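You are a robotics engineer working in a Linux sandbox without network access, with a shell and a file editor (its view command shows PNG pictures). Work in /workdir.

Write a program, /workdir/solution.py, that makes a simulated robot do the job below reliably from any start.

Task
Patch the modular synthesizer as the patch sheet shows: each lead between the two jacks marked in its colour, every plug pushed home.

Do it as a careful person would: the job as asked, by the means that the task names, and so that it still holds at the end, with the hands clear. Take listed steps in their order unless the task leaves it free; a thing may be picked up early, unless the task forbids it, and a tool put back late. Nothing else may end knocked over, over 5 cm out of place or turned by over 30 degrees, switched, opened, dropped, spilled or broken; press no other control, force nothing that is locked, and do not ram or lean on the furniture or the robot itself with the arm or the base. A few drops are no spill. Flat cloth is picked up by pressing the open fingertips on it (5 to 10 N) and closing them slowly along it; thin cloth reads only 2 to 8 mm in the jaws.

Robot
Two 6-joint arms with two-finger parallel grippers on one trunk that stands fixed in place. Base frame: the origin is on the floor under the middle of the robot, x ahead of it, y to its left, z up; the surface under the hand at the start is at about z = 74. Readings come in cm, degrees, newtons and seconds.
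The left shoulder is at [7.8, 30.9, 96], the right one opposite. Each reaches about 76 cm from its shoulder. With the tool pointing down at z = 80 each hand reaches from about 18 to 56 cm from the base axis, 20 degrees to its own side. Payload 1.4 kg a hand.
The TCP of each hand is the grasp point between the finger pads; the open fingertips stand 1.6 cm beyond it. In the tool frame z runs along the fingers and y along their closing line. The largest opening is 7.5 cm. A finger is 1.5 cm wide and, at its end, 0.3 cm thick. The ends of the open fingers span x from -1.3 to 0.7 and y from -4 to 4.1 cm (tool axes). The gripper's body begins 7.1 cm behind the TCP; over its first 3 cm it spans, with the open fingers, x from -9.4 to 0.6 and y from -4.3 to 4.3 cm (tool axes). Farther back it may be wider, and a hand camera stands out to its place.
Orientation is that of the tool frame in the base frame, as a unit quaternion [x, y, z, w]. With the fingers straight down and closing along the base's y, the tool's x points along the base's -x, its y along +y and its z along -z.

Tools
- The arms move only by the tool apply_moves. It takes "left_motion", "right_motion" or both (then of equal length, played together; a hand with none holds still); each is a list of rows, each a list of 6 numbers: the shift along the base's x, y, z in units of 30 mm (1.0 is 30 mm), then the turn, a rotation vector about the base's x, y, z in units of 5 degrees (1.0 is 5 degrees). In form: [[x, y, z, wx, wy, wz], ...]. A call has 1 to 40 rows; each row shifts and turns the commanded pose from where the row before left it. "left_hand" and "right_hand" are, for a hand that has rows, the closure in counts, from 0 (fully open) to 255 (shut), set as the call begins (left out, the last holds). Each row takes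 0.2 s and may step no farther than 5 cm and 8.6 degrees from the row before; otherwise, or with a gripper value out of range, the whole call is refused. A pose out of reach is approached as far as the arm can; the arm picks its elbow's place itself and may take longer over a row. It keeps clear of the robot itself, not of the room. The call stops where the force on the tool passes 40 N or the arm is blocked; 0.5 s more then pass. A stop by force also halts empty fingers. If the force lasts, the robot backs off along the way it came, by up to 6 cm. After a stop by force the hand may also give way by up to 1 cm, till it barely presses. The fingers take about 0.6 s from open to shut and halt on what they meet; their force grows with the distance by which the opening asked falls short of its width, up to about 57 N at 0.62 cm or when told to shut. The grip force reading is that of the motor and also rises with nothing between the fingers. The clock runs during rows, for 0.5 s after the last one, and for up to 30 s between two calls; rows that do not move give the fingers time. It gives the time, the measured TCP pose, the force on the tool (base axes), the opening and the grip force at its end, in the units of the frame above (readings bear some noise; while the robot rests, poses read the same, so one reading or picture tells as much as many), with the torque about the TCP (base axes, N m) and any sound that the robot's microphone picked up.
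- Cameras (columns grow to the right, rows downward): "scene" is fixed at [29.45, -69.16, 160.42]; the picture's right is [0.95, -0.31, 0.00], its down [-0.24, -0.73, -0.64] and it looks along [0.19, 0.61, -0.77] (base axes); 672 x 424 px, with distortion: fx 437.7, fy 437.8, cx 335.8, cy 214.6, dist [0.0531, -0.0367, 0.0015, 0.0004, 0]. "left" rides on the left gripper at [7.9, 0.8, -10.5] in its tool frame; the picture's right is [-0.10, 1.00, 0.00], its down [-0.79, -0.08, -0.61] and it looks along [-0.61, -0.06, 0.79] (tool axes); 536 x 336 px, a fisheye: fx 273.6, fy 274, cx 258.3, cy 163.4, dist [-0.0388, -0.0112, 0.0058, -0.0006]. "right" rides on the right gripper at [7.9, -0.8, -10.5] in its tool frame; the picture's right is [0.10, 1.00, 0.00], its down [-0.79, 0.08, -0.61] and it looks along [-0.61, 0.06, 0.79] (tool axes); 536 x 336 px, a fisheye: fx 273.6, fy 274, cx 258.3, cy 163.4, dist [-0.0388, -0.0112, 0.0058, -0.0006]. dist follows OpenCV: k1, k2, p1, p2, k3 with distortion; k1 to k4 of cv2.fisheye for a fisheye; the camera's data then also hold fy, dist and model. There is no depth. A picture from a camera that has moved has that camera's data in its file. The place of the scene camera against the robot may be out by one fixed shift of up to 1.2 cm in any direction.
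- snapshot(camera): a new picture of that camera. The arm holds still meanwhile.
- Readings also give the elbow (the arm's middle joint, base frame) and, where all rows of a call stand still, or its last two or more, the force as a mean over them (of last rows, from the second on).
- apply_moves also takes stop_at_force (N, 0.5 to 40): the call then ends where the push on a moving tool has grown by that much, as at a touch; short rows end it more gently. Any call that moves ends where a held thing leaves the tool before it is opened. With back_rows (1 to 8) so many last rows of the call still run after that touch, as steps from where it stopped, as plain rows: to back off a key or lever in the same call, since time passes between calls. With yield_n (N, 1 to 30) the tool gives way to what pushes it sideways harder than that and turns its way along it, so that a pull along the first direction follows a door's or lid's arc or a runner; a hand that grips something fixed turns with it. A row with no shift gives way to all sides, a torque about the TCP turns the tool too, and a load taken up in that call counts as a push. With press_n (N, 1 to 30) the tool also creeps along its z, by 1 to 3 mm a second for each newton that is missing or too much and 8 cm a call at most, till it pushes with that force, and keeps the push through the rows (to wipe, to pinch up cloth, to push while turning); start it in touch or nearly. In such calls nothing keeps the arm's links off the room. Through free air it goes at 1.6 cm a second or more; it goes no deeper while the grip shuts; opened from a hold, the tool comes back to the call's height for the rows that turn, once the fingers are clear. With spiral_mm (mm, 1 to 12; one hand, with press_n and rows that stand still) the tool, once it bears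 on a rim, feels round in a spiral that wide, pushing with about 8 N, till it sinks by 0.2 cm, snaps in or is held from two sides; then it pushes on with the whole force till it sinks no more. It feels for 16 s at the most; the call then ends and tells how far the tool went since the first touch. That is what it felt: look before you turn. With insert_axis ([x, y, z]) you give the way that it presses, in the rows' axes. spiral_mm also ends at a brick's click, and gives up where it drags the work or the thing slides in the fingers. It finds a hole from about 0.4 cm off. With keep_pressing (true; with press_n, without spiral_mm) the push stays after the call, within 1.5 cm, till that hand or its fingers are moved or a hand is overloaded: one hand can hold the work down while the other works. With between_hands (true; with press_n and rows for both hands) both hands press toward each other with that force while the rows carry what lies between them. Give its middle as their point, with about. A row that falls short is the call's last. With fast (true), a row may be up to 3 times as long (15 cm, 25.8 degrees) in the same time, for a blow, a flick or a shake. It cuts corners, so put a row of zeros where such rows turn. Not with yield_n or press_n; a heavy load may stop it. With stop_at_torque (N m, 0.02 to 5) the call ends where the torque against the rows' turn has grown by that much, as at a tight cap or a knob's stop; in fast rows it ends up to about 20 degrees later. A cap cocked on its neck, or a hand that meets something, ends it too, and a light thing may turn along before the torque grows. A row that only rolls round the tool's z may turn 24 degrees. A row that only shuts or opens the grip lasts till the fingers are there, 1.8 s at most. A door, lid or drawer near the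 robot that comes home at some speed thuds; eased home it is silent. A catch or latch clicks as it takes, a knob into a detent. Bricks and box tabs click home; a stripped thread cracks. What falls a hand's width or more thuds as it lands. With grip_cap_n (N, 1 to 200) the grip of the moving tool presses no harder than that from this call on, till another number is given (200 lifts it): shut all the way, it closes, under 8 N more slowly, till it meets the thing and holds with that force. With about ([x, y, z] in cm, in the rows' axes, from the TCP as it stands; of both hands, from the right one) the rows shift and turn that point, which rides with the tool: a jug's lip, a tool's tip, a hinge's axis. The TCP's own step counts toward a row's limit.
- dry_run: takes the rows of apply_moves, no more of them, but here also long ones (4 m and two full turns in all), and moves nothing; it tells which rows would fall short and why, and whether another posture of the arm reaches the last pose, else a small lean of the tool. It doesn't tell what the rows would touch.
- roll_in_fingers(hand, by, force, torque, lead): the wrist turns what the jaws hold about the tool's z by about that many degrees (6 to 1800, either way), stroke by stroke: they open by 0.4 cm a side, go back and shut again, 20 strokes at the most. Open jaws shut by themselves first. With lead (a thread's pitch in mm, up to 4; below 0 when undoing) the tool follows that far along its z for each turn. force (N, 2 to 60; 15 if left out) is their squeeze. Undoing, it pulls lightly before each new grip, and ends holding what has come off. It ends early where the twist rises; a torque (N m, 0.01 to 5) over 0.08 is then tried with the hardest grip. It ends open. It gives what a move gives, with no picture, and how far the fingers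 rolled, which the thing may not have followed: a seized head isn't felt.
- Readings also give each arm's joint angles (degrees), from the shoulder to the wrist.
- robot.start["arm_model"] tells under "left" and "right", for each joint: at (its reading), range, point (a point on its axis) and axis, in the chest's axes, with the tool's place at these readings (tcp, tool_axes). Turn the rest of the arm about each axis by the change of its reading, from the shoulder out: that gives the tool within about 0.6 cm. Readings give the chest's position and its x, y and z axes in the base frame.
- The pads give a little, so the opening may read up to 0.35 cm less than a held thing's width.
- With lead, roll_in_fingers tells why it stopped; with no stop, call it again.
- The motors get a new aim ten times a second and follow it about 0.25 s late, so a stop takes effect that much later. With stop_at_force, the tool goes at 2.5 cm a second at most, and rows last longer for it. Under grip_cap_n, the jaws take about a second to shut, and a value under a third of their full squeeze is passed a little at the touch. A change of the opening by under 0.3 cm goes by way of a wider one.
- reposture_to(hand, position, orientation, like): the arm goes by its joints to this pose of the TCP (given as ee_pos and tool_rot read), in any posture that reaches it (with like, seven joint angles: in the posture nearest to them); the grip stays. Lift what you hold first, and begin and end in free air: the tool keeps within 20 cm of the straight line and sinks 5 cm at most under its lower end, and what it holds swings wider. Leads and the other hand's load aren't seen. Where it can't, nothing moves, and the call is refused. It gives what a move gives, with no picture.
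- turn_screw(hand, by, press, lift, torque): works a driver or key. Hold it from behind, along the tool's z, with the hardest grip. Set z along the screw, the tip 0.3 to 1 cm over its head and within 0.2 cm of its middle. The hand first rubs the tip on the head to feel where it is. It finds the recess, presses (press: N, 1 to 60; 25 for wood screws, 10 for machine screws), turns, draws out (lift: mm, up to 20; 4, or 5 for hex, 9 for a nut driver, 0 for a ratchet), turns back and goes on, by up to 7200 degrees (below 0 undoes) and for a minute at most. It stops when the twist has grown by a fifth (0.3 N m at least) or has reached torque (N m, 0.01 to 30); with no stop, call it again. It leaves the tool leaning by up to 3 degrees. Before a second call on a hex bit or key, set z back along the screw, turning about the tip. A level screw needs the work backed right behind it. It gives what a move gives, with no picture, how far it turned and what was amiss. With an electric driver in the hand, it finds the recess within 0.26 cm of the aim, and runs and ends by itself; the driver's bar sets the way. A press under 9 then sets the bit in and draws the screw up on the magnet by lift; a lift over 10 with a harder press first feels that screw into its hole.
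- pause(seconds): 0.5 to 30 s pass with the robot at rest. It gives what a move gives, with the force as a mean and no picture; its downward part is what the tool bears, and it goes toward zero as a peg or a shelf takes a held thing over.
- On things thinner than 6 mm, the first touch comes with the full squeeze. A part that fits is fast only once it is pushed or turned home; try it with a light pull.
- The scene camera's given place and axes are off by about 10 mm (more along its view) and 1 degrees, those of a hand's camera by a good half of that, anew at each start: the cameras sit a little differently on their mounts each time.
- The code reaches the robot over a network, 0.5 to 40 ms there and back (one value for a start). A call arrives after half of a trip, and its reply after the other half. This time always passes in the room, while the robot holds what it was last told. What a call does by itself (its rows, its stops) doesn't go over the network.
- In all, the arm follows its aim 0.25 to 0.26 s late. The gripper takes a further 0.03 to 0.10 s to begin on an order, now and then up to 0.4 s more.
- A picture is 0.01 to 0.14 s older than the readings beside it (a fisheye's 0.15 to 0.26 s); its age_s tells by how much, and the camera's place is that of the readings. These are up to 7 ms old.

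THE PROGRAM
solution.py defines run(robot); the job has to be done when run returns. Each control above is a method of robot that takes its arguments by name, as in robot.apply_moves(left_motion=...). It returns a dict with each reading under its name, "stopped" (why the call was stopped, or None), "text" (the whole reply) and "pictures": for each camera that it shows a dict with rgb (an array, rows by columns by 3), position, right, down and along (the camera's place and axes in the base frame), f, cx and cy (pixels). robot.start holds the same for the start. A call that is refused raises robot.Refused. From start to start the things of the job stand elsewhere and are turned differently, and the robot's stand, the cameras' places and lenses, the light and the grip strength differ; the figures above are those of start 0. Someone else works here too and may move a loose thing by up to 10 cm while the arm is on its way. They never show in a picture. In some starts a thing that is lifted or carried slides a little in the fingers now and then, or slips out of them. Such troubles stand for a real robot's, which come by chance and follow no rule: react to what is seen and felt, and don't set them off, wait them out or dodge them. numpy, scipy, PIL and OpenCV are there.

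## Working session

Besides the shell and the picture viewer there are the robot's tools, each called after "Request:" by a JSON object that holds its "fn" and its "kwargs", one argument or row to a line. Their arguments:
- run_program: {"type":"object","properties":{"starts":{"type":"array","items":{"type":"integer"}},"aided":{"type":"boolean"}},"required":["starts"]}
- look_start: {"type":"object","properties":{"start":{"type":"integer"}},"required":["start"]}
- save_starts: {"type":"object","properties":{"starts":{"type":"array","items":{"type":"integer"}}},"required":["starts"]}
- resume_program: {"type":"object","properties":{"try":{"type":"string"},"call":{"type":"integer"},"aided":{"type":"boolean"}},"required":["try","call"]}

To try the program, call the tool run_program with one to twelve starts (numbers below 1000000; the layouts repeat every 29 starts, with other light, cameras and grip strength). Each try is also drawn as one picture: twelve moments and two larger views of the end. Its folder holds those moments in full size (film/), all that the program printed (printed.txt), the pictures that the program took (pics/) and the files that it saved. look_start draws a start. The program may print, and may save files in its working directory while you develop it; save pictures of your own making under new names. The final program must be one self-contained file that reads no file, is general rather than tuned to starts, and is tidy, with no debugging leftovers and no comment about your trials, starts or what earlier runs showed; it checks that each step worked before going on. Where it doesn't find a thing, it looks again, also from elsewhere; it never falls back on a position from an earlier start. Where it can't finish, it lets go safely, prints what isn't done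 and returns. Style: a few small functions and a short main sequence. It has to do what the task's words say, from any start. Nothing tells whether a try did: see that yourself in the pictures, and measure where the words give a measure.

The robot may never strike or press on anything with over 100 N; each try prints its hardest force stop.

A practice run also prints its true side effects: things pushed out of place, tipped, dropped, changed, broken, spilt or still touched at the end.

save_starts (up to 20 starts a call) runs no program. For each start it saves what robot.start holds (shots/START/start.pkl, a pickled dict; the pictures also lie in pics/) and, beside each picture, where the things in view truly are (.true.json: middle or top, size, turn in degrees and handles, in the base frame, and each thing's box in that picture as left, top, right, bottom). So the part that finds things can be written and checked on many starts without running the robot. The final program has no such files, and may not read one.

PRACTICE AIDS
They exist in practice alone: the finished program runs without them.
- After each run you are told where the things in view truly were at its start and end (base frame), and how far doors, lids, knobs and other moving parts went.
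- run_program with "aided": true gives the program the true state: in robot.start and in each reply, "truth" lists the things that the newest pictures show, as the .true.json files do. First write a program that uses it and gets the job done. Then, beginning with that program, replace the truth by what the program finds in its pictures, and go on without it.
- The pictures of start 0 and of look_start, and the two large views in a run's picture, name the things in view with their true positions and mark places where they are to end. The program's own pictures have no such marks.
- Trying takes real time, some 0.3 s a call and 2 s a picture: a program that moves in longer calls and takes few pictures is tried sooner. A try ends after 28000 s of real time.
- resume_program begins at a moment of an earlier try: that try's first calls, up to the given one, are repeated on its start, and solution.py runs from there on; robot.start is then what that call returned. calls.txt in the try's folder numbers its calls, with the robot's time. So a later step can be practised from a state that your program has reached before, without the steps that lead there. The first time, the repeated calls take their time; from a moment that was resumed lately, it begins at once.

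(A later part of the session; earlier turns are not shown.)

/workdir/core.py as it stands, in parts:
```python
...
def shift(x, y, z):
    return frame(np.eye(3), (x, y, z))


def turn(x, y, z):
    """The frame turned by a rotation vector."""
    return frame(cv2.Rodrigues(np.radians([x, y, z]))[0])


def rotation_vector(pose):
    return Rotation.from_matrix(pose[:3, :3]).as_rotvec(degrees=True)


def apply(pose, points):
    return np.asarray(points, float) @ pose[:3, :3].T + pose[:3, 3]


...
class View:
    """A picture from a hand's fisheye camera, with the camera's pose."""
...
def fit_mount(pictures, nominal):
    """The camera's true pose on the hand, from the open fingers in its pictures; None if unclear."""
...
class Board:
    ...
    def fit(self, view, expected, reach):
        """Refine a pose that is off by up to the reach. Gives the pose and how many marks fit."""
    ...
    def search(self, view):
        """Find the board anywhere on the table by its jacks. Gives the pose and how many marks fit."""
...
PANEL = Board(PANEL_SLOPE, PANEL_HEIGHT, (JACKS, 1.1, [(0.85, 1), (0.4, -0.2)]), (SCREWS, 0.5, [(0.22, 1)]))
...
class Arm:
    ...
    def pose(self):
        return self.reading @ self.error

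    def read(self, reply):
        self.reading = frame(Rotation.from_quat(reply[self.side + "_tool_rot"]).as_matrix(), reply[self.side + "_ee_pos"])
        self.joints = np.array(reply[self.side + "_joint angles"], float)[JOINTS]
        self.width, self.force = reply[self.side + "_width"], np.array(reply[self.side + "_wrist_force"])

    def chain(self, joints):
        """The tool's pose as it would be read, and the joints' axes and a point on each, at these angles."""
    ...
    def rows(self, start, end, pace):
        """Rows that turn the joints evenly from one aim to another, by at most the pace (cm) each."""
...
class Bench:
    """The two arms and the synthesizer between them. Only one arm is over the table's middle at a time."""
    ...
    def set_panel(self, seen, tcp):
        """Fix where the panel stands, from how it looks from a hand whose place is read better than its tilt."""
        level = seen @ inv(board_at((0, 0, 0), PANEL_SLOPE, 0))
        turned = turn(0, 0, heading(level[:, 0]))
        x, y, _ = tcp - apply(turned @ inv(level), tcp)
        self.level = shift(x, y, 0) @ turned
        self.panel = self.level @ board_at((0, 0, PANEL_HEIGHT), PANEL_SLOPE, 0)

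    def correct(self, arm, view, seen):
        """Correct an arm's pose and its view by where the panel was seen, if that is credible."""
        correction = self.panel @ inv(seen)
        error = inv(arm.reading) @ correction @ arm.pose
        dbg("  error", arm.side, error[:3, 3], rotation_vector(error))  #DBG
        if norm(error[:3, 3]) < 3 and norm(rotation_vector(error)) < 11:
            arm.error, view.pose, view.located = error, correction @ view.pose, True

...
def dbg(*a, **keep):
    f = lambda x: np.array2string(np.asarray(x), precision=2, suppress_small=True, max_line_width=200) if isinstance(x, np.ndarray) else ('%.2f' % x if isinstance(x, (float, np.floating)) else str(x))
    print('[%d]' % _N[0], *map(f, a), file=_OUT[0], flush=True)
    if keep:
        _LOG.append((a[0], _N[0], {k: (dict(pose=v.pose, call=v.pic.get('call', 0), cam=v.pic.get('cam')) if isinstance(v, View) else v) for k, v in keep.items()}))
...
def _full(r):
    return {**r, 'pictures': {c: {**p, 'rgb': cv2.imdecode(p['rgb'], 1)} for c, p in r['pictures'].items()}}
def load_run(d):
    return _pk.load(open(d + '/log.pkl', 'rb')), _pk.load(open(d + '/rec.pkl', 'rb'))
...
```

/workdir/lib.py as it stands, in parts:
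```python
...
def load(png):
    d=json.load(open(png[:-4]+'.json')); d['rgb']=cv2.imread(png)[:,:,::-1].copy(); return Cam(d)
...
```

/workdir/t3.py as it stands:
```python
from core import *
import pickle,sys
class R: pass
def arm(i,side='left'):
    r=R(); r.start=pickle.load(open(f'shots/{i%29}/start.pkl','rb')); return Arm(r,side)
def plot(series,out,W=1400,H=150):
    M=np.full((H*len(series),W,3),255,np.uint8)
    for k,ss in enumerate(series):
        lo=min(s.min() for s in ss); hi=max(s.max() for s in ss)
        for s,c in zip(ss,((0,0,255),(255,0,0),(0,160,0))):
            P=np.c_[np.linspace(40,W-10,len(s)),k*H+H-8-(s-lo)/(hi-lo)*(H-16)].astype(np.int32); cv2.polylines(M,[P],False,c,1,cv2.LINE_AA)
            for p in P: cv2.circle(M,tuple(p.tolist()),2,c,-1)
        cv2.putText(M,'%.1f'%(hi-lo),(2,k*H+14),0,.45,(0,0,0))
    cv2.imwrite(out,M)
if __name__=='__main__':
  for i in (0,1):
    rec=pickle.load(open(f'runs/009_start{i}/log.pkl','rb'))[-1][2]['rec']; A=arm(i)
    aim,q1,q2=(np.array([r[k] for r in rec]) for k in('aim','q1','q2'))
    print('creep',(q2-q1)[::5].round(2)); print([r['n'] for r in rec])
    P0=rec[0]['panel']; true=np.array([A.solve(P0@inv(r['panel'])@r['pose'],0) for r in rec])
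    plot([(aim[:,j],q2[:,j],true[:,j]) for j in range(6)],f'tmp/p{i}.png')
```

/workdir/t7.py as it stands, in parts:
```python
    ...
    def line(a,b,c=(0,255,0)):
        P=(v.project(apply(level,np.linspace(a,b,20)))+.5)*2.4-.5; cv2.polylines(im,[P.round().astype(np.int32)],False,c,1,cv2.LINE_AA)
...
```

View /workdir/tmp/m.png

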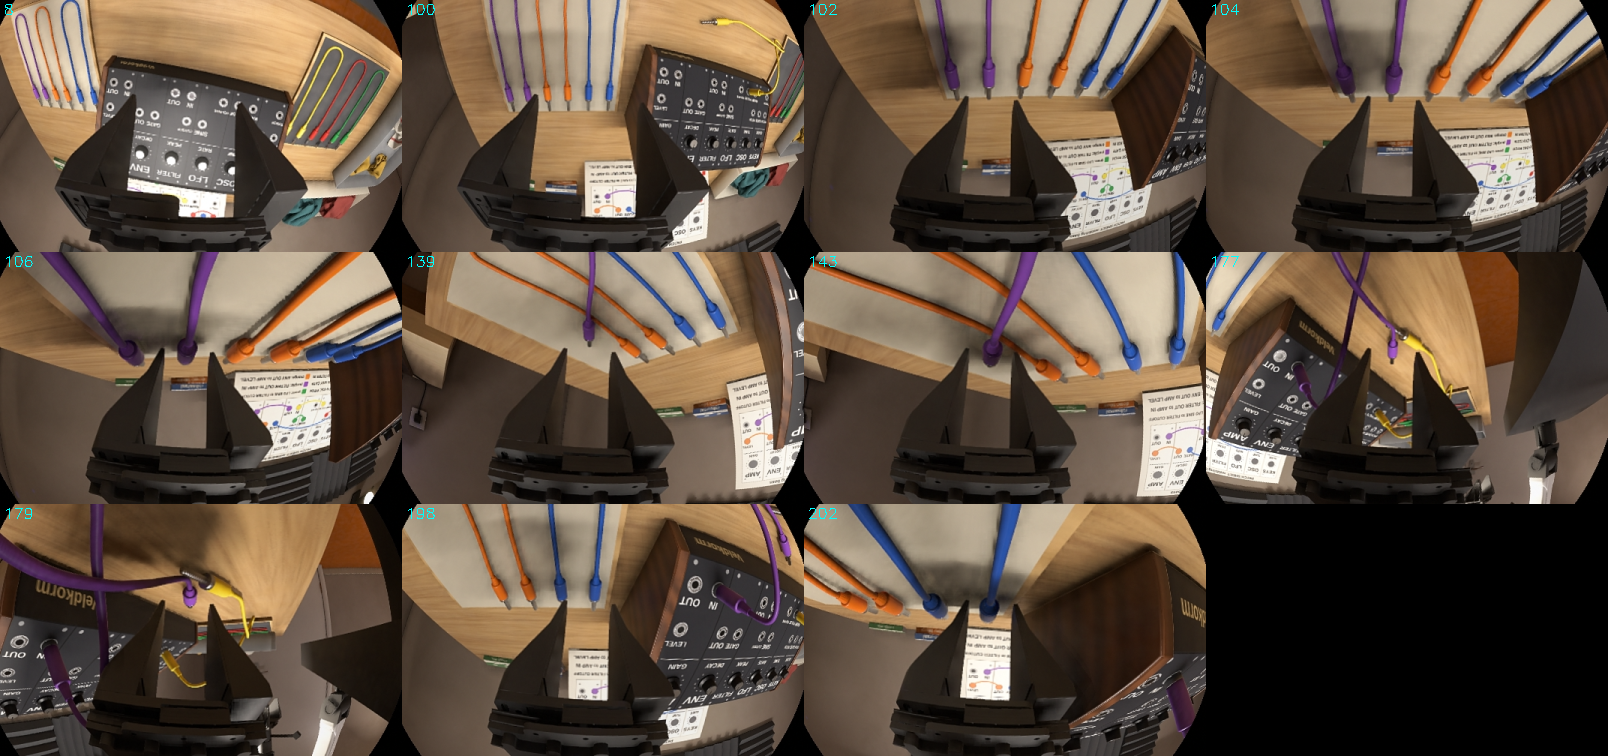

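```bash
cd /workdir; cat > t13.py <<'EOF'
from t3 import *
from core import _full
import core,re
core.dbg=lambda *a,**k:None
def collect(d):
    log,rec=load_run(d); r=R(); r.start=_full(rec[0][2]); b=Bench(r); txt=open(d+'/dbg.txt').read()
    D={'left':[],'right':[]}; done=set(); prev={a.side:a.joints for a in b.arms}; way={a.side:np.zeros(6) for a in b.arms}; lastq={}
    for n,(k,kw,rep) in enumerate(rec):
        if k=='apply_moves':
            for a in b.arms:
                a.read(rep); dq=a.joints-prev[a.side]; way[a.side]=np.where(abs(dq)>.15,np.sign(dq),way[a.side]); prev[a.side]=a.joints
        if k!='snapshot': continue
        a=b.left if kw['camera']=='left' else b.right; pic=_full(rep)['pictures'][a.side]
        if a.side not in done: a.pictures.append(pic); a.mount=fit_mount(a.pictures,a.mount); done.add(a.side)
        if a.side in lastq and abs(a.joints-lastq[a.side]).max()<1.5: continue
        v=View(pic,a.pose@a.mount)
        if b.panel is None: seen,c=PANEL.search(v); b.set_panel(seen,a.pose[:3,3])
        seen,c=PANEL.fit(v,b.panel,4)
        if c<12 and a.pose[2,3]>95: seen,c=PANEL.search(v)
        if c>=12:
            b.correct(a,v,seen)
            if v.located: D[a.side].append((n,c,a.joints,way[a.side],a.pose,a.reading,a.width)); lastq[a.side]=a.joints
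    return b,D
if __name__=='__main__':
    for d in sys.argv[1:]:
        b,D=collect(d); 
        for a in b.arms: a.robot=None; a.pictures=None
        pickle.dump((b,D),open(d+'/loc.pkl','wb')); print(d,{k:len(v) for k,v in D.items()})
EOF
time python3 t13.py runs/016_start0 runs/016_start1
cat > t14.py <<'EOF'
from t3 import *
def grav(a,q):
    T,ax,pt=a.chain(q); c=apply(T,(-3,0,-11)); 
    g=np.array([0,0,-1.]); t=np.cross(ax,(c-pt)/100)@g*10
    t[:3]+=np.cross(ax[:3],((pt[2]+pt[3])/2-pt[:3])/100)@g*12
    t[:2]+=np.cross(ax[:2],((pt[1]+pt[2])/2-pt[:2])/100)@g*12
    return t
for d in sys.argv[1:]:
  b,D=pickle.load(open(d+'/loc.pkl','rb'))
  for a in b.arms:
    X=D[a.side]; G=[grav(a,x[2]) for x in X]
    for name,use in (('off',[0]),('off+base',[0,1]),('+tool',[0,1,4]),('+grav',[0,1,2]),('+back',[0,1,3]),('all',[0,1,2,3,4])):
        def res(p):
            P=np.zeros((5,6)); P[use]=p.reshape(-1,6); out=[]
            for x,g in zip(X,G):
                T=shift(*b.panel[:3,3])@shift(*P[1,:3])@turn(*P[1,3:])@shift(*-b.panel[:3,3])@a.chain(x[2]+P[0]+P[2]*g+P[3]*x[3])[0]@shift(*P[4,:3])@turn(*P[4,3:])
                out.append(np.r_[(x[4]-T)[:3,3],rotation_vector(x[4]@inv(T))*.3])
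            return np.r_[np.ravel(out),p*.03]
        f=least_squares(res,np.zeros(6*len(use)),loss='soft_l1',f_scale=.1); r=f.fun[:6*len(X)].reshape(-1,6)
        print(d[-6:],a.side,len(X),name,'rms',r[:,:3].std(0).round(2),(r[:,3:].std(0)/.3).round(2),f.x.reshape(-1,6).round(1).tolist() if name in('off','all','off+base') else '')
EOF
python3 t14.py runs/016_start0 runs/016_start1
```

```text
runs/016_start0 {'left': 46, 'right': 53}
runs/016_start1 {'left': 17, 'right': 3}
start0 left 46 off rms [0.38 0.21 0.12] [0.26 0.36 0.15] [[-0.8, 1.4, -2.0, 1.9, -1.5, -0.2]]
start0 left 46 off+base rms [0.11 0.11 0.08] [0.15 0.33 0.17] [[-1.1, 0.7, 1.1, 0.4, -1.8, -1.4], [1.1, -0.5, 0.7, 0.2, -0.7, 0.9]]
start0 left 46 +tool rms [0.08 0.1  0.06] [0.13 0.34 0.18] 
start0 left 46 +grav rms [0.08 0.09 0.05] [0.13 0.21 0.16] 
start0 left 46 +back rms [0.1  0.06 0.06] [0.11 0.2  0.14] 
start0 left 46 all rms [0.05 0.03 0.05] [0.08 0.12 0.14] [[-1.0, -0.1, -0.4, 1.6, -1.9, -0.6], [0.9, -0.4, 0.0, 0.2, -0.4, 0.8], [0.0, 0.1, 0.1, 1.1, 0.9, 0.0], [-0.2, -0.0, 0.0, -0.1, -0.2, -0.1], [-0.1, 0.1, -0.1, 0.0, -0.2, 0.6]]
start0 right 53 off rms [0.36 0.61 0.36] [0.85 0.56 0.21] [[-0.7, 3.0, -3.9, 3.6, 0.7, -2.8]]
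start0 right 53 off+base rms [0.11 0.1  0.1 ] [0.12 0.39 0.16] [[0.3, 0.9, 1.6, 1.6, 0.9, -0.3], [1.9, -0.1, 1.2, 0.3, -1.1, 1.4]]
start0 right 53 +tool rms [0.08 0.09 0.07] [0.1  0.35 0.17] 
start0 right 53 +grav rms [0.08 0.08 0.06] [0.1  0.2  0.16] 
start0 right 53 +back rms [0.11 0.06 0.08] [0.09 0.25 0.14] 
start0 right 53 all rms [0.05 0.03 0.05] [0.08 0.12 0.14] [[0.4, 0.2, 0.1, 2.3, 0.9, -0.1], [1.8, -0.2, 0.6, 0.2, -0.7, 1.5], [-0.0, 0.1, 0.2, 0.9, 1.9, 0.2], [-0.2, -0.1, 0.0, -0.1, -0.1, -0.1], [0.0, 0.1, -0.1, -0.1, -0.1, -0.1]]
start1 left 17 off rms [0.14 0.07 0.11] [0.32 0.25 0.15] [[-3.3, -0.8, 0.5, -1.1, -5.6, -2.4]]
start1 left 17 off+base rms [0.14 0.07 0.06] [0.13 0.27 0.14] [[-1.9, -0.1, 0.6, -1.5, -5.7, -2.1], [0.2, 1.0, 0.4, 0.4, -0.4, 1.1]]
start1 left 17 +tool rms [0.1  0.07 0.05] [0.12 0.27 0.14] 
start1 left 17 +grav rms [0.08 0.08 0.03] [0.11 0.2  0.15] 
start1 left 17 +back rms [0.06 0.04 0.05] [0.09 0.19 0.12] 
start1 left 17 all rms [0.04 0.03 0.03] [0.07 0.11 0.11] [[-1.8, -0.8, 0.0, -1.1, -5.4, -1.0], [0.2, 0.9, 0.4, 0.4, -0.9, 1.1], [-0.0, 0.2, 0.0, 0.6, 0.0, -1.0], [-0.1, -0.1, 0.0, -0.1, -0.2, -0.1], [-0.0, 0.2, -0.1, 0.2, 0.1, 1.0]]
start1 right 3 off rms [0.15 0.25 0.37] [0.31 0.11 0.16] [[-1.6, 4.7, -6.3, 4.6, 2.1, 1.4]]
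start1 right 3 off+base rms [0.05 0.04 0.02] [0.15 0.16 0.17] [[-0.4, 0.3, 0.5, 2.5, 1.8, 3.2], [1.8, 0.6, -0.1, -0.5, -0.3, 0.6]]
start1 right 3 +tool rms [0.02 0.02 0.  ] [0.06 0.17 0.16] 
start1 right 3 +grav rms [0.03 0.03 0.01] [0.06 0.07 0.17] 
start1 right 3 +back rms [0.01 0.02 0.01] [0.09 0.05 0.05] 
start1 right 3 all rms [0. 0. 0.] [0.04 0.02 0.  ] [[-0.5, -0.1, 0.2, 0.6, 1.0, 1.6], [1.4, 0.2, 0.9, -0.6, 0.1, 0.6], [-0.0, 0.0, 0.6, -0.0, 0.5, -0.0], [0.0, -0.5, -0.6, -0.4, -0.1, -0.2], [-0.4, 0.4, 0.2, 0.2, -1.1, 1.6]]
real	0m24.031s
user	0m23.971s
sys	0m1.733s
```

```bash
cd /workdir
cat > t15.py <<'EOF'
import pickle,sys,numpy as np,cv2
W=250;H=200; rows=[]
for d in sys.argv[1:]:
  log=pickle.load(open(d+'/log.pkl','rb'))
  for side in ('left','right'):
    S=[l[2]['step'] for l in log if l[0]=='  move' and l[2]['step'][0]==side]
    M=np.full((H,W*6,3),255,np.uint8)
    for j in range(6):
        for g in np.arange(-2,2.1,.5): cv2.line(M,(j*W+10,int(H/2-g*40)),(j*W+W-10,int(H/2-g*40)),(225,225,225) if g%1 else (170,170,170))
        for g in (-10,-1,0,1,10): x=int(j*W+W/2+np.arcsinh(g*2)*22); cv2.line(M,(x,5),(x,H-5),(200,200,200))
        for s in S:
            c={1:(0,0,255),1.5:(0,160,255),2:(0,160,0)}.get(s[1],(255,100,0))
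            cv2.circle(M,(int(j*W+W/2+np.arcsinh(s[2][j]*2)*22),int(H/2-s[3][j]*40)),2,c,-1)
        cv2.putText(M,'%s %s j%d'%(d[-3:],side,j+1),(j*W+8,14),0,.45,(0,0,0))
    rows.append(M)
cv2.imwrite('tmp/m.png',np.vstack(rows))
EOF
python3 t15.py runs/016_start0 runs/016_start1
```

```text
(no output)
```

View /workdir/tmp/m.png

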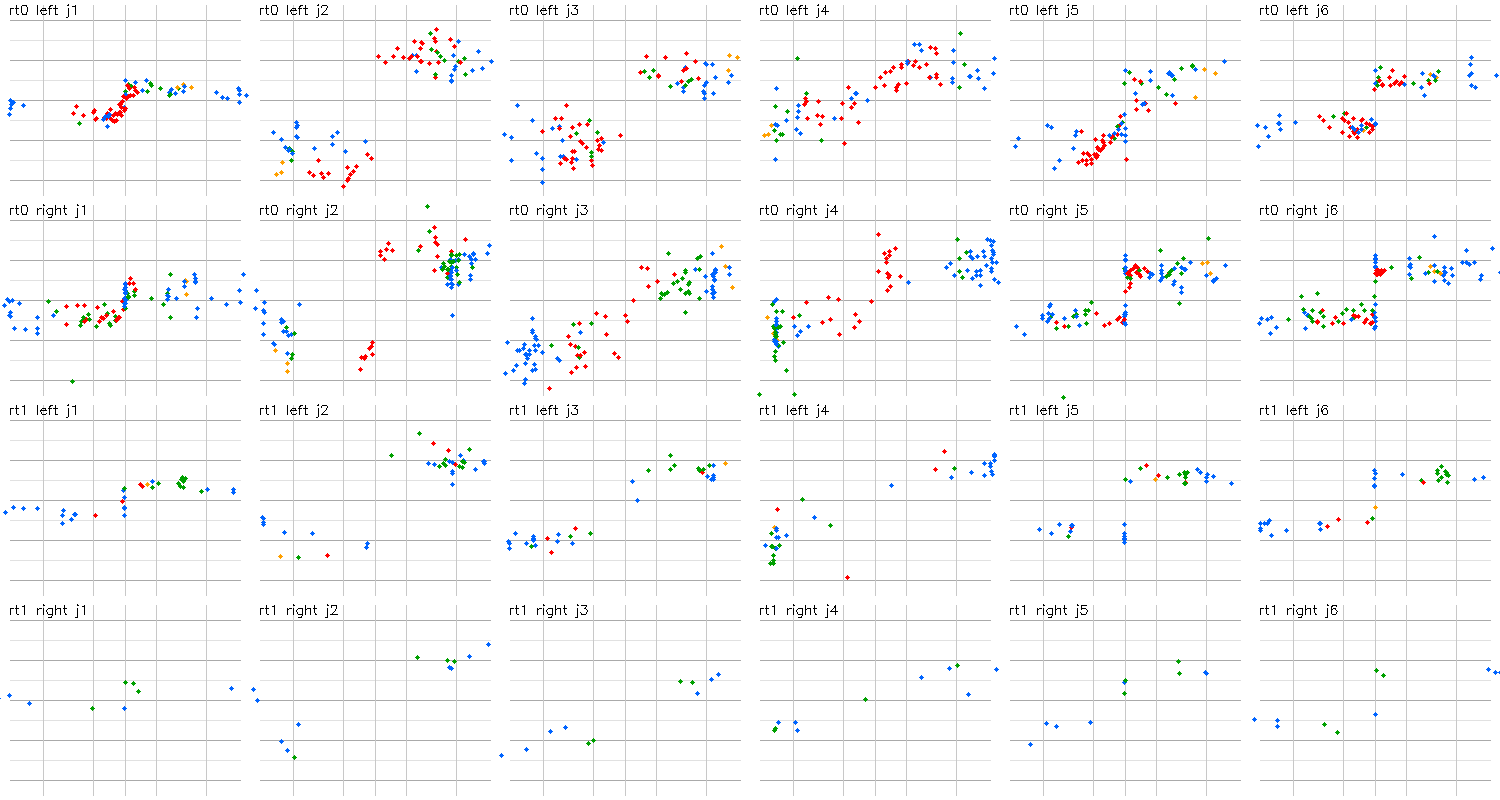

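```bash
cd /workdir; cat > t16.py <<'EOF'
import pickle,sys,numpy as np,itertools
seqs=[]
for d in sys.argv[1:]:
  log=pickle.load(open(d+'/log.pkl','rb'))
  for side in ('left','right'):
    seqs.append([l[2]['step'] for l in log if l[0]=='  move' and l[2]['step'][0]==side])
def ev(gb,gd,gf,keep):
    E=[[] for _ in range(6)]
    for S in seqs:
        bias=np.array([-.05,-.15,-.2,.15,0,0]); band=np.array([.3,1.15,.85,.65,.55,.6]); last=np.zeros(6); lw=np.zeros(6)
        for _,pace,dq,lag,err in S:
            w=np.sign(dq); act=abs(dq)>.3
            p=bias+w*band; p=np.where(w==lw,p+keep*(last-p),p); e=lag-p
            if pace<=2:
                for j in range(6):
                    if act[j]: E[j].append(e[j])
            g=act*(1 if pace<=2 else gf); e=np.clip(lag-bias-w*band,-.5,.5)
            bias=bias+gb*g*e; band=band+gd*g*w*e; last=lag; lw=np.where(act,w,lw)*(pace<=2)
    return np.array([np.percentile(np.abs(e),75) for e in E])
for a in ((0,0,0,0),(.1,.1,0,0),(.2,.1,0,0),(.3,.1,0,0),(.2,.2,0,0),(.2,.1,.5,0),(.2,.05,1,0),(.1,.1,0,.4),(.2,.1,0,.4),(.2,.1,0,.8),(0,0,0,.5)): print(a,ev(*a).round(2))
EOF
python3 t16.py runs/016_start0 runs/016_start1
```

```text
(0, 0, 0, 0) [0.22 0.45 0.45 0.51 0.64 0.22]
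(0.1, 0.1, 0, 0) [0.18 0.33 0.42 0.5  0.29 0.17]
(0.2, 0.1, 0, 0) [0.18 0.35 0.39 0.48 0.26 0.17]
(0.3, 0.1, 0, 0) [0.18 0.34 0.39 0.48 0.26 0.17]
(0.2, 0.2, 0, 0) [0.18 0.33 0.39 0.49 0.26 0.19]
(0.2, 0.1, 0.5, 0) [0.15 0.35 0.35 0.45 0.26 0.17]
(0.2, 0.05, 1, 0) [0.15 0.37 0.32 0.46 0.27 0.17]
(0.1, 0.1, 0, 0.4) [0.19 0.33 0.43 0.5  0.28 0.18]
(0.2, 0.1, 0, 0.4) [0.18 0.35 0.4  0.47 0.27 0.19]
(0.2, 0.1, 0, 0.8) [0.19 0.36 0.43 0.47 0.26 0.19]
(0, 0, 0, 0.5) [0.21 0.43 0.43 0.53 0.43 0.21]
```

```bash
cd /workdir && ls && wc -l src/*
```

```text
__pycache__
a1.py
a10.py
a11.py
a2.py
a3.py
a4.py
a5.py
a6.py
a7.py
a8.py
a9.py
build.py
core.py
dev.py
lib.py
pics
runs
shots
show.py
solution.py
src
start0
t1.py
t10.py
t11.py
t12.py
t13.py
t14.py
t15.py
t16.py
t2.py
t3.py
t4.py
t5.py
t6.py
t7.py
t8.py
t9.py
tmp
tools.py
x1.py
x2.py
x3.py
   81 src/1_geometry.py
  218 src/2_vision.py
   82 src/3_plugs.py
  120 src/4_arm.py
  110 src/5_bench.py
  172 src/6_job.py
   54 src/dbg.py
  837 total
```

```bash
cd /workdir && cat src/1_geometry.py src/2_vision.py
```

```text
"""Patch a modular synthesizer as its patch sheet shows. Lengths are in cm, angles in degrees.

Poses are 4 x 4 frames. A board (the panel or the sheet) has x along its rows of jacks, y up its
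slope and z out of its face. A plug has its origin in the middle of the barrel's rear face, x toward
the tip and z toward the hand.
"""
from itertools import product

import cv2
import numpy as np
from numpy.linalg import inv, norm
from scipy.ndimage import map_coordinates
from scipy.optimize import least_squares
from scipy.spatial.transform import Rotation

# The instrument
JACKS = np.array([((column - 5.5) * 2.9, y, 0) for y, columns in
                  ((0, (0, 2, 3, 4, 6, 7, 10, 11)), (4.6, (0, 1, 2, 5, 6, 8, 9, 11))) for column in columns])
KNOBS = np.array([((module - 2.5) * 5.8, 11.9, 0) for module in range(6)])
SCREWS = np.array([(x + side, y, 0) for x in KNOBS[:, 0] for side in (-2, 2) for y in (-2, 16.8)])
PANEL_SLOPE, PANEL_HEIGHT, CASE_HALF_WIDTH = 35, 80.0, 18.8
SHEET_SLOPE, SHEET_HEIGHT, SHEET_SCALE = 60, 83.5, np.array([1.12, 0.97, 1])
TABLE, MAT = 74.0, 74.9

# The leads: a plug's radius, and how far its boot, coloured barrel, collar and tip reach along it
RADIUS, BOOT, BARREL, COLLAR, TIP = 0.7, -1.2, 3.2, 3.6, 6.6
HUES = {"red": (3, 11), "orange": (26, 11), "yellow": (54, 13),
        "green": (122, 32), "blue": (221, 22), "purple": (288, 28)}

# The arms: which readings are real joints, by how much friction makes each trail its aim, and N m per radian
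JOINTS = [0, 1, 3, 4, 5, 6]
DRAG = np.array([0.3, 1.3, 1.3, 0.85, 0.6, 0.7])
STIFFNESS = np.array([80, 80, 80, 15, 12, 10])


class Trouble(Exception):
    """A step did not work."""


# ---------------------------------------------------------------- frames

def frame(rotation, origin=(0, 0, 0)):
    pose = np.eye(4)
    pose[:3, :3], pose[:3, 3] = rotation, origin
    return pose


def shift(x, y, z):
    return frame(np.eye(3), (x, y, z))


def turn(x, y, z):
    """The frame turned by a rotation vector."""
    return frame(cv2.Rodrigues(np.radians([x, y, z]))[0])


def rotation_vector(pose):
    return Rotation.from_matrix(pose[:3, :3]).as_rotvec(degrees=True)


def apply(pose, points):
    return np.asarray(points, float) @ pose[:3, :3].T + pose[:3, 3]


def tool_at(point, pitch, yaw=0):
    """The tool at a point, its fingers leaning forward from straight down by the pitch."""
    return shift(*point) @ turn(0, 0, yaw) @ turn(0, 180 - pitch, 0)


def board_at(point, slope, yaw):
    return shift(*point) @ turn(0, 0, yaw - 90) @ turn(slope, 0, 0)


def heading(direction):
    return np.degrees(np.arctan2(direction[1], direction[0]))


def ramp(value, start, end):
    return np.clip((value - start) / (end - start), 0, 1)


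# ---------------------------------------------------------------- pictures

class View:
    """A picture from a hand's fisheye camera, with the camera's pose."""

    def __init__(self, picture, pose):
        self.rgb = np.asarray(picture["rgb"], np.float32)
        self.pose, self.located = pose, False
        self.focal = np.array([picture["f"], picture["fy"]])
        self.centre = np.array([picture["cx"], picture["cy"]])
        self.lens = np.r_[np.asarray(picture["dist"])[::-1], 1]

    @property
    def eye(self):
        return self.pose[:3, 3]

    def project(self, points):
        local = (points - self.eye) @ self.pose[:3, :3]
        off = np.hypot(local[..., 0], local[..., 1]) + 1e-9
        angle = np.arctan2(off, local[..., 2])
        scale = angle * np.polyval(self.lens, angle ** 2) / off
        return local[..., :2] * scale[..., None] * self.focal + self.centre

    def rays(self, pixels):
        flat = (np.asarray(pixels, float) - self.centre) / self.focal
        angle = off = norm(flat, axis=-1, keepdims=True) + 1e-9
        for _ in range(8):
            angle = off / np.polyval(self.lens, angle ** 2)
        return np.concatenate([flat / off * np.sin(angle), np.cos(angle)], -1) @ self.pose[:3, :3].T

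    def rectify(self, board, step, margin=0):
        """The picture redrawn on the plane of a board."""
        pixels = self.project(apply(board, board_grid(step, margin))).astype(np.float32)
        return cv2.remap(self.rgb, pixels, None, cv2.INTER_CUBIC)

    def tint(self, colour):
        """How surely (0 to 1) each pixel has a lead's colour. Wood is as warm as some, but paler."""
        hue, saturation, value = cv2.split(cv2.cvtColor(self.rgb, cv2.COLOR_RGB2HSV))
        middle, width = HUES[colour]
        off = np.abs((hue - middle + 180) % 360 - 180)
        least = np.interp(hue, [0, 12, 27, 60, 80, 330, 360], [0.5, 0.55, 0.68, 0.4, 0.27, 0.27, 0.5])
        return (ramp(off, width + 2, width - 2) * ramp(saturation, least - 0.04, least + 0.04)
                * ramp(saturation * value, 12, 24)).astype(np.float32)


def sample(image, pixels):
    if image.ndim == 3:
        return np.stack([sample(channel, pixels) for channel in cv2.split(image)], -1)
    return map_coordinates(image, [pixels[..., 1], pixels[..., 0]], order=1)


def peak_offset(before, at, after):
    return np.clip(0.5 * (before - after) / np.minimum(before - 2 * at + after, -1e-9), -1, 1)


def find_edges(image, pixels, normals, reach, tint=None):
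    """The steepest fall (in a colour picture: change) along each normal, and its size.

    With a tint, an edge counts for more where the tint ends at it.
    """
    steps = np.arange(-reach - 0.75, reach + 0.8, 0.25)
    profile = sample(image, pixels[:, None] + steps[:, None] * normals[:, None])
    fall = profile[:, :-6] - profile[:, 6:]
    fall = cv2.GaussianBlur(norm(fall, axis=-1) if image.ndim == 3 else fall, (0, 1), 2)
    favour = 1
    if tint is not None:
        inner, outer = (sample(tint, pixels[:, None] + (steps[3:-3, None] + side) * normals[:, None]) for side in (-2, 2.5))
        favour = (0.3 + inner) * (1.25 - outer)
    peaks = fall >= cv2.dilate(fall, np.ones((1, 3)))
    best = np.clip((fall * favour * peaks).argmax(1), 1, fall.shape[1] - 2)
    before, at, after = (fall[np.arange(len(best)), best + k] for k in (-1, 0, 1))
    found = steps[best + 3] + 0.25 * peak_offset(before, at, after)
    return pixels + found[:, None] * normals, np.where((at >= before) & (at >= after), at, 0)


def normals_of(tangents):
    return np.c_[tangents[:, 1], -tangents[:, 0]] / norm(tangents, axis=1, keepdims=True)


def adjust(pose, misfit, scale):
    """The pose near the given one that makes the misfit least, heedless of outliers."""
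    def moved(change):
        return pose @ shift(*change[:3]) @ turn(*change[3:])
    fit = least_squares(lambda change: misfit(moved(change)), np.zeros(6), loss="cauchy", f_scale=scale,
                        x_scale=[1, 1, 1, 5, 5, 5], xtol=1e-4, ftol=1e-4, max_nfev=40)
    return moved(fit.x), fit.fun


def deviation(pose, expected, spread):
    """How far a pose is from the expected one, in units of the spread of its three shifts and turns."""
    between = inv(expected) @ pose
    return np.r_[between[:3, 3], rotation_vector(between)] / spread


# ---------------------------------------------------------------- the camera on the hand

def finger_outline():
    """Points on the outline of the open fingers, and the outline's direction at them (tool axes)."""
    z = np.linspace(-3.5, 1.3, 16)
    back = np.c_[np.full(16, 0.7), 3.75 + np.interp(z, [-4, -2, 0, 1.6], [1.97, 1.09, 0.52, 0.29]), z]
    end = np.linspace((0.7, 3.97, 1.6), (0.7, 3.82, 1.6), 5)
    sole = np.linspace((0.45, 3.75, 1.6), (0, 3.75, 1.6), 4)
    z = np.linspace(1.3, -2, 14)
    front = np.c_[np.interp(z, [-2, 0, 1.6], [-3, -1.8, -0.41]), np.full(14, 3.75), z]
    parts = [(part * (1, side, 1), side) for side in (-1, 1) for part in (back, end, sole, front)]
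    return (np.vstack([part for part, _ in parts]),
            np.vstack([-side * np.gradient(part, axis=0) for part, side in parts]))


def fit_mount(pictures, nominal):
    """The camera's true pose on the hand, from the open fingers in its pictures; None if unclear."""
    view = View(pictures[0], nominal)
    darkness = 255 - np.max([np.mean(picture["rgb"], axis=2) for picture in pictures], axis=0).astype(np.float32)
    points, along = finger_outline()
    normals = normals_of(view.project(points + 0.01 * along) - view.project(points))
    shifts = np.mgrid[-1.5:1.6:0.15, -1.5:1.6:0.15, -1.5:1.6:0.15].reshape(3, -1).T
    pixels, soft = view.project(points + shifts[:, None]), cv2.GaussianBlur(darkness, (0, 0), 1)
    contrast = sample(soft, pixels - 1.5 * normals) - sample(soft, pixels + 1.5 * normals)
    hand = shift(*shifts[np.sqrt(np.maximum(contrast, 0)).sum(1).argmax()])
    for reach in (4, 2.5, 2):
        edges, contrast = find_edges(darkness, view.project(apply(hand, points)), normals, reach)
        weight = ramp(contrast, 2, 10)
        hand, misfit = adjust(hand, lambda pose: np.r_[
            weight * ((view.project(apply(pose, points)) - edges) * normals).sum(1),
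            rotation_vector(pose) / 0.5], 0.5)
    good = (weight > 0.9) & (np.abs(misfit[:-3]) < 0.8)
    dbg("mount", hand[:3, 3], rotation_vector(hand), good.reshape(2, -1).mean(1))  #DBG
    return inv(hand) @ nominal if good.reshape(2, -1).mean(1).min() > 0.7 else None


# ---------------------------------------------------------------- the panel and the sheet

def board_grid(step, margin=0):
    x, y = np.meshgrid(np.arange(-21 - margin, 21.001 + margin, step), np.arange(-4 - margin, 19.001 + margin, step))
    return np.stack([x, y, 0 * x], -1)


class Board:
    """A flat face known by its marks: groups of (places, half the size of a mark, its discs' radius and brightness)."""

    def __init__(self, slope, height, *groups):
        self.slope, self.height = slope, height
        image = np.zeros(board_grid(0.05).shape[:2], np.float32)
        for places, _, discs in groups:
            for (x, y, _), (radius, brightness) in product(places, discs):
                cv2.circle(image, (round((x + 21) * 320), round((y + 4) * 320)), round(radius * 320), brightness, -1, shift=4)
        self.looks = {step: cv2.GaussianBlur(image, (0, 0), np.hypot(1.8, 6 * step))[::round(step * 20), ::round(step * 20)]
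                      for step in (0.05, 0.1)}
        self.marks = np.vstack([np.c_[places[:, :2].round(1), np.full(len(places), half)] for places, half, _ in groups])

    @staticmethod
    def patch(image, mark, step, margin=0):
        x, y, half = mark
        left, top, size = round((x + 21 - half) / step), round((y + 4 - half) / step), round(2 * (half + margin) / step) + 1
        return image[top:top + size, left:left + size]

    def match(self, view, pose, step, reach):
        """For each mark, how well its look matches at each shift within the reach."""
        image = view.rectify(pose, step, reach).min(2)
        return [cv2.matchTemplate(self.patch(image, mark, step, reach), self.patch(self.looks[step], mark, step),
                                  cv2.TM_CCOEFF_NORMED) for mark in self.marks]

    def fit(self, view, expected, reach):
        """Refine a pose that is off by up to the reach. Gives the pose and how many marks fit."""
        votes = sum(cv2.dilate(np.maximum(score - 0.5, 0), np.ones((7, 7))) for score in self.match(view, expected, 0.1, reach))
        y, x = np.unravel_index(cv2.GaussianBlur(votes, (0, 0), 2).argmax(), votes.shape)
        board = expected @ shift(x * 0.1 - reach, y * 0.1 - reach, 0)
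        for step, reach, scale in ((0.1, 0.8, 3), (0.1, 0.5, 1), (0.05, 0.25, 0.3)):
            points, seen = [], []
            for (u, v, _), score in zip(self.marks, self.match(view, board, step, reach)):
                y, x = np.unravel_index(score.argmax(), score.shape)
                if score[y, x] > 0.7 and 0 < min(x, y) and max(x, y) < len(score) - 1:
                    points.append((u, v, 0))
                    seen.append((u + (x + peak_offset(*score[y, x - 1:x + 2])) * step - reach,
                                 v + (y + peak_offset(*score[y - 1:y + 2, x])) * step - reach, 0))
            if len(points) < 8:
                return board, 0
            pixels = view.project(apply(board, seen))
            board, misfit = adjust(board, lambda pose: np.r_[
                (view.project(apply(pose, points)) - pixels).ravel(), scale * rotation_vector(inv(expected) @ pose) / 6], scale)
        return board, int((norm(misfit[:-3].reshape(-1, 2), axis=1) < 0.7).sum())

    def search(self, view):
        """Find the board anywhere on the table by its jacks. Gives the pose and how many marks fit."""
        spots = np.zeros(view.rgb.shape[:2], np.float32)
        for size in (9, 11, 13, 17, 21, 27):
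            padded = np.pad(view.rgb.min(2), size // 2, mode="edge")
            pattern = cv2.resize(self.patch(self.looks[0.05], self.marks[0], 0.05), (size, size), interpolation=cv2.INTER_AREA)
            spots = np.maximum(spots, cv2.matchTemplate(padded, pattern, cv2.TM_CCOEFF_NORMED))
        spots = cv2.GaussianBlur(cv2.dilate(ramp(spots, 0.55, 0.8), np.ones((5, 5))), (0, 0), 2)
        places = np.mgrid[20:95:0.8, -50:60:0.8, self.height:self.height + 1].reshape(3, -1).T
        guesses = []
        for yaw in range(-32, 33, 4):
            offsets = apply(board_at((0, 0, 0), self.slope, yaw), self.marks[:len(JACKS)] * (1, 1, 0))
            score = sample(spots, view.project(places[:, None] + offsets)).sum(1)
            guesses.append((score.max(), board_at(places[score.argmax()], self.slope, yaw)))
        guesses.sort(key=lambda guess: -guess[0])
        return max((self.fit(view, pose, 3) for _, pose in guesses[:4]), key=lambda fit: fit[1])


PANEL = Board(PANEL_SLOPE, PANEL_HEIGHT, (JACKS, 1.1, [(0.85, 1), (0.4, -0.2)]), (SCREWS, 0.5, [(0.22, 1)]))
SHEET = Board(SHEET_SLOPE, SHEET_HEIGHT, (JACKS * SHEET_SCALE, 1.2, [(0.7, -1)]), (KNOBS * SHEET_SCALE, 1.9, [(1.3, -1)]))


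def read_sheet(view):
    """The two jacks that the sheet marks in each colour; None unless every jack on it is plain to see."""
    sheet, count = SHEET.search(view)
    ring = np.array([(np.cos(angle), np.sin(angle), 0) for angle in np.arange(0, 6.2, np.pi / 6)])
    around, inside = (sample(view.rgb, view.project(apply(sheet, (JACKS * SHEET_SCALE)[:, None] + radius * ring))) for radius in (1.4, 0.35))
    paper = np.percentile(around, 75, axis=(0, 1)) + 1
    hue, saturation, value = cv2.cvtColor(np.float32([inside.mean(1) / paper]), cv2.COLOR_RGB2HSV)[0].T
    dbg("sheet", count, sheet[:3, 3], paper, hue.round(), saturation * value, np.median(around / paper, axis=(1, 2)))  #DBG
    if count < 12 or np.median(around / paper, axis=(1, 2)).min() < 0.6:
        return None
    marked = {}
    for jack in np.flatnonzero(saturation * value > 0.2):
        marked.setdefault(min(HUES, key=lambda colour: abs((hue[jack] - HUES[colour][0] + 180) % 360 - 180)), []).append(jack)
    return marked if marked and all(len(jacks) == 2 for jacks in marked.values()) else None
```

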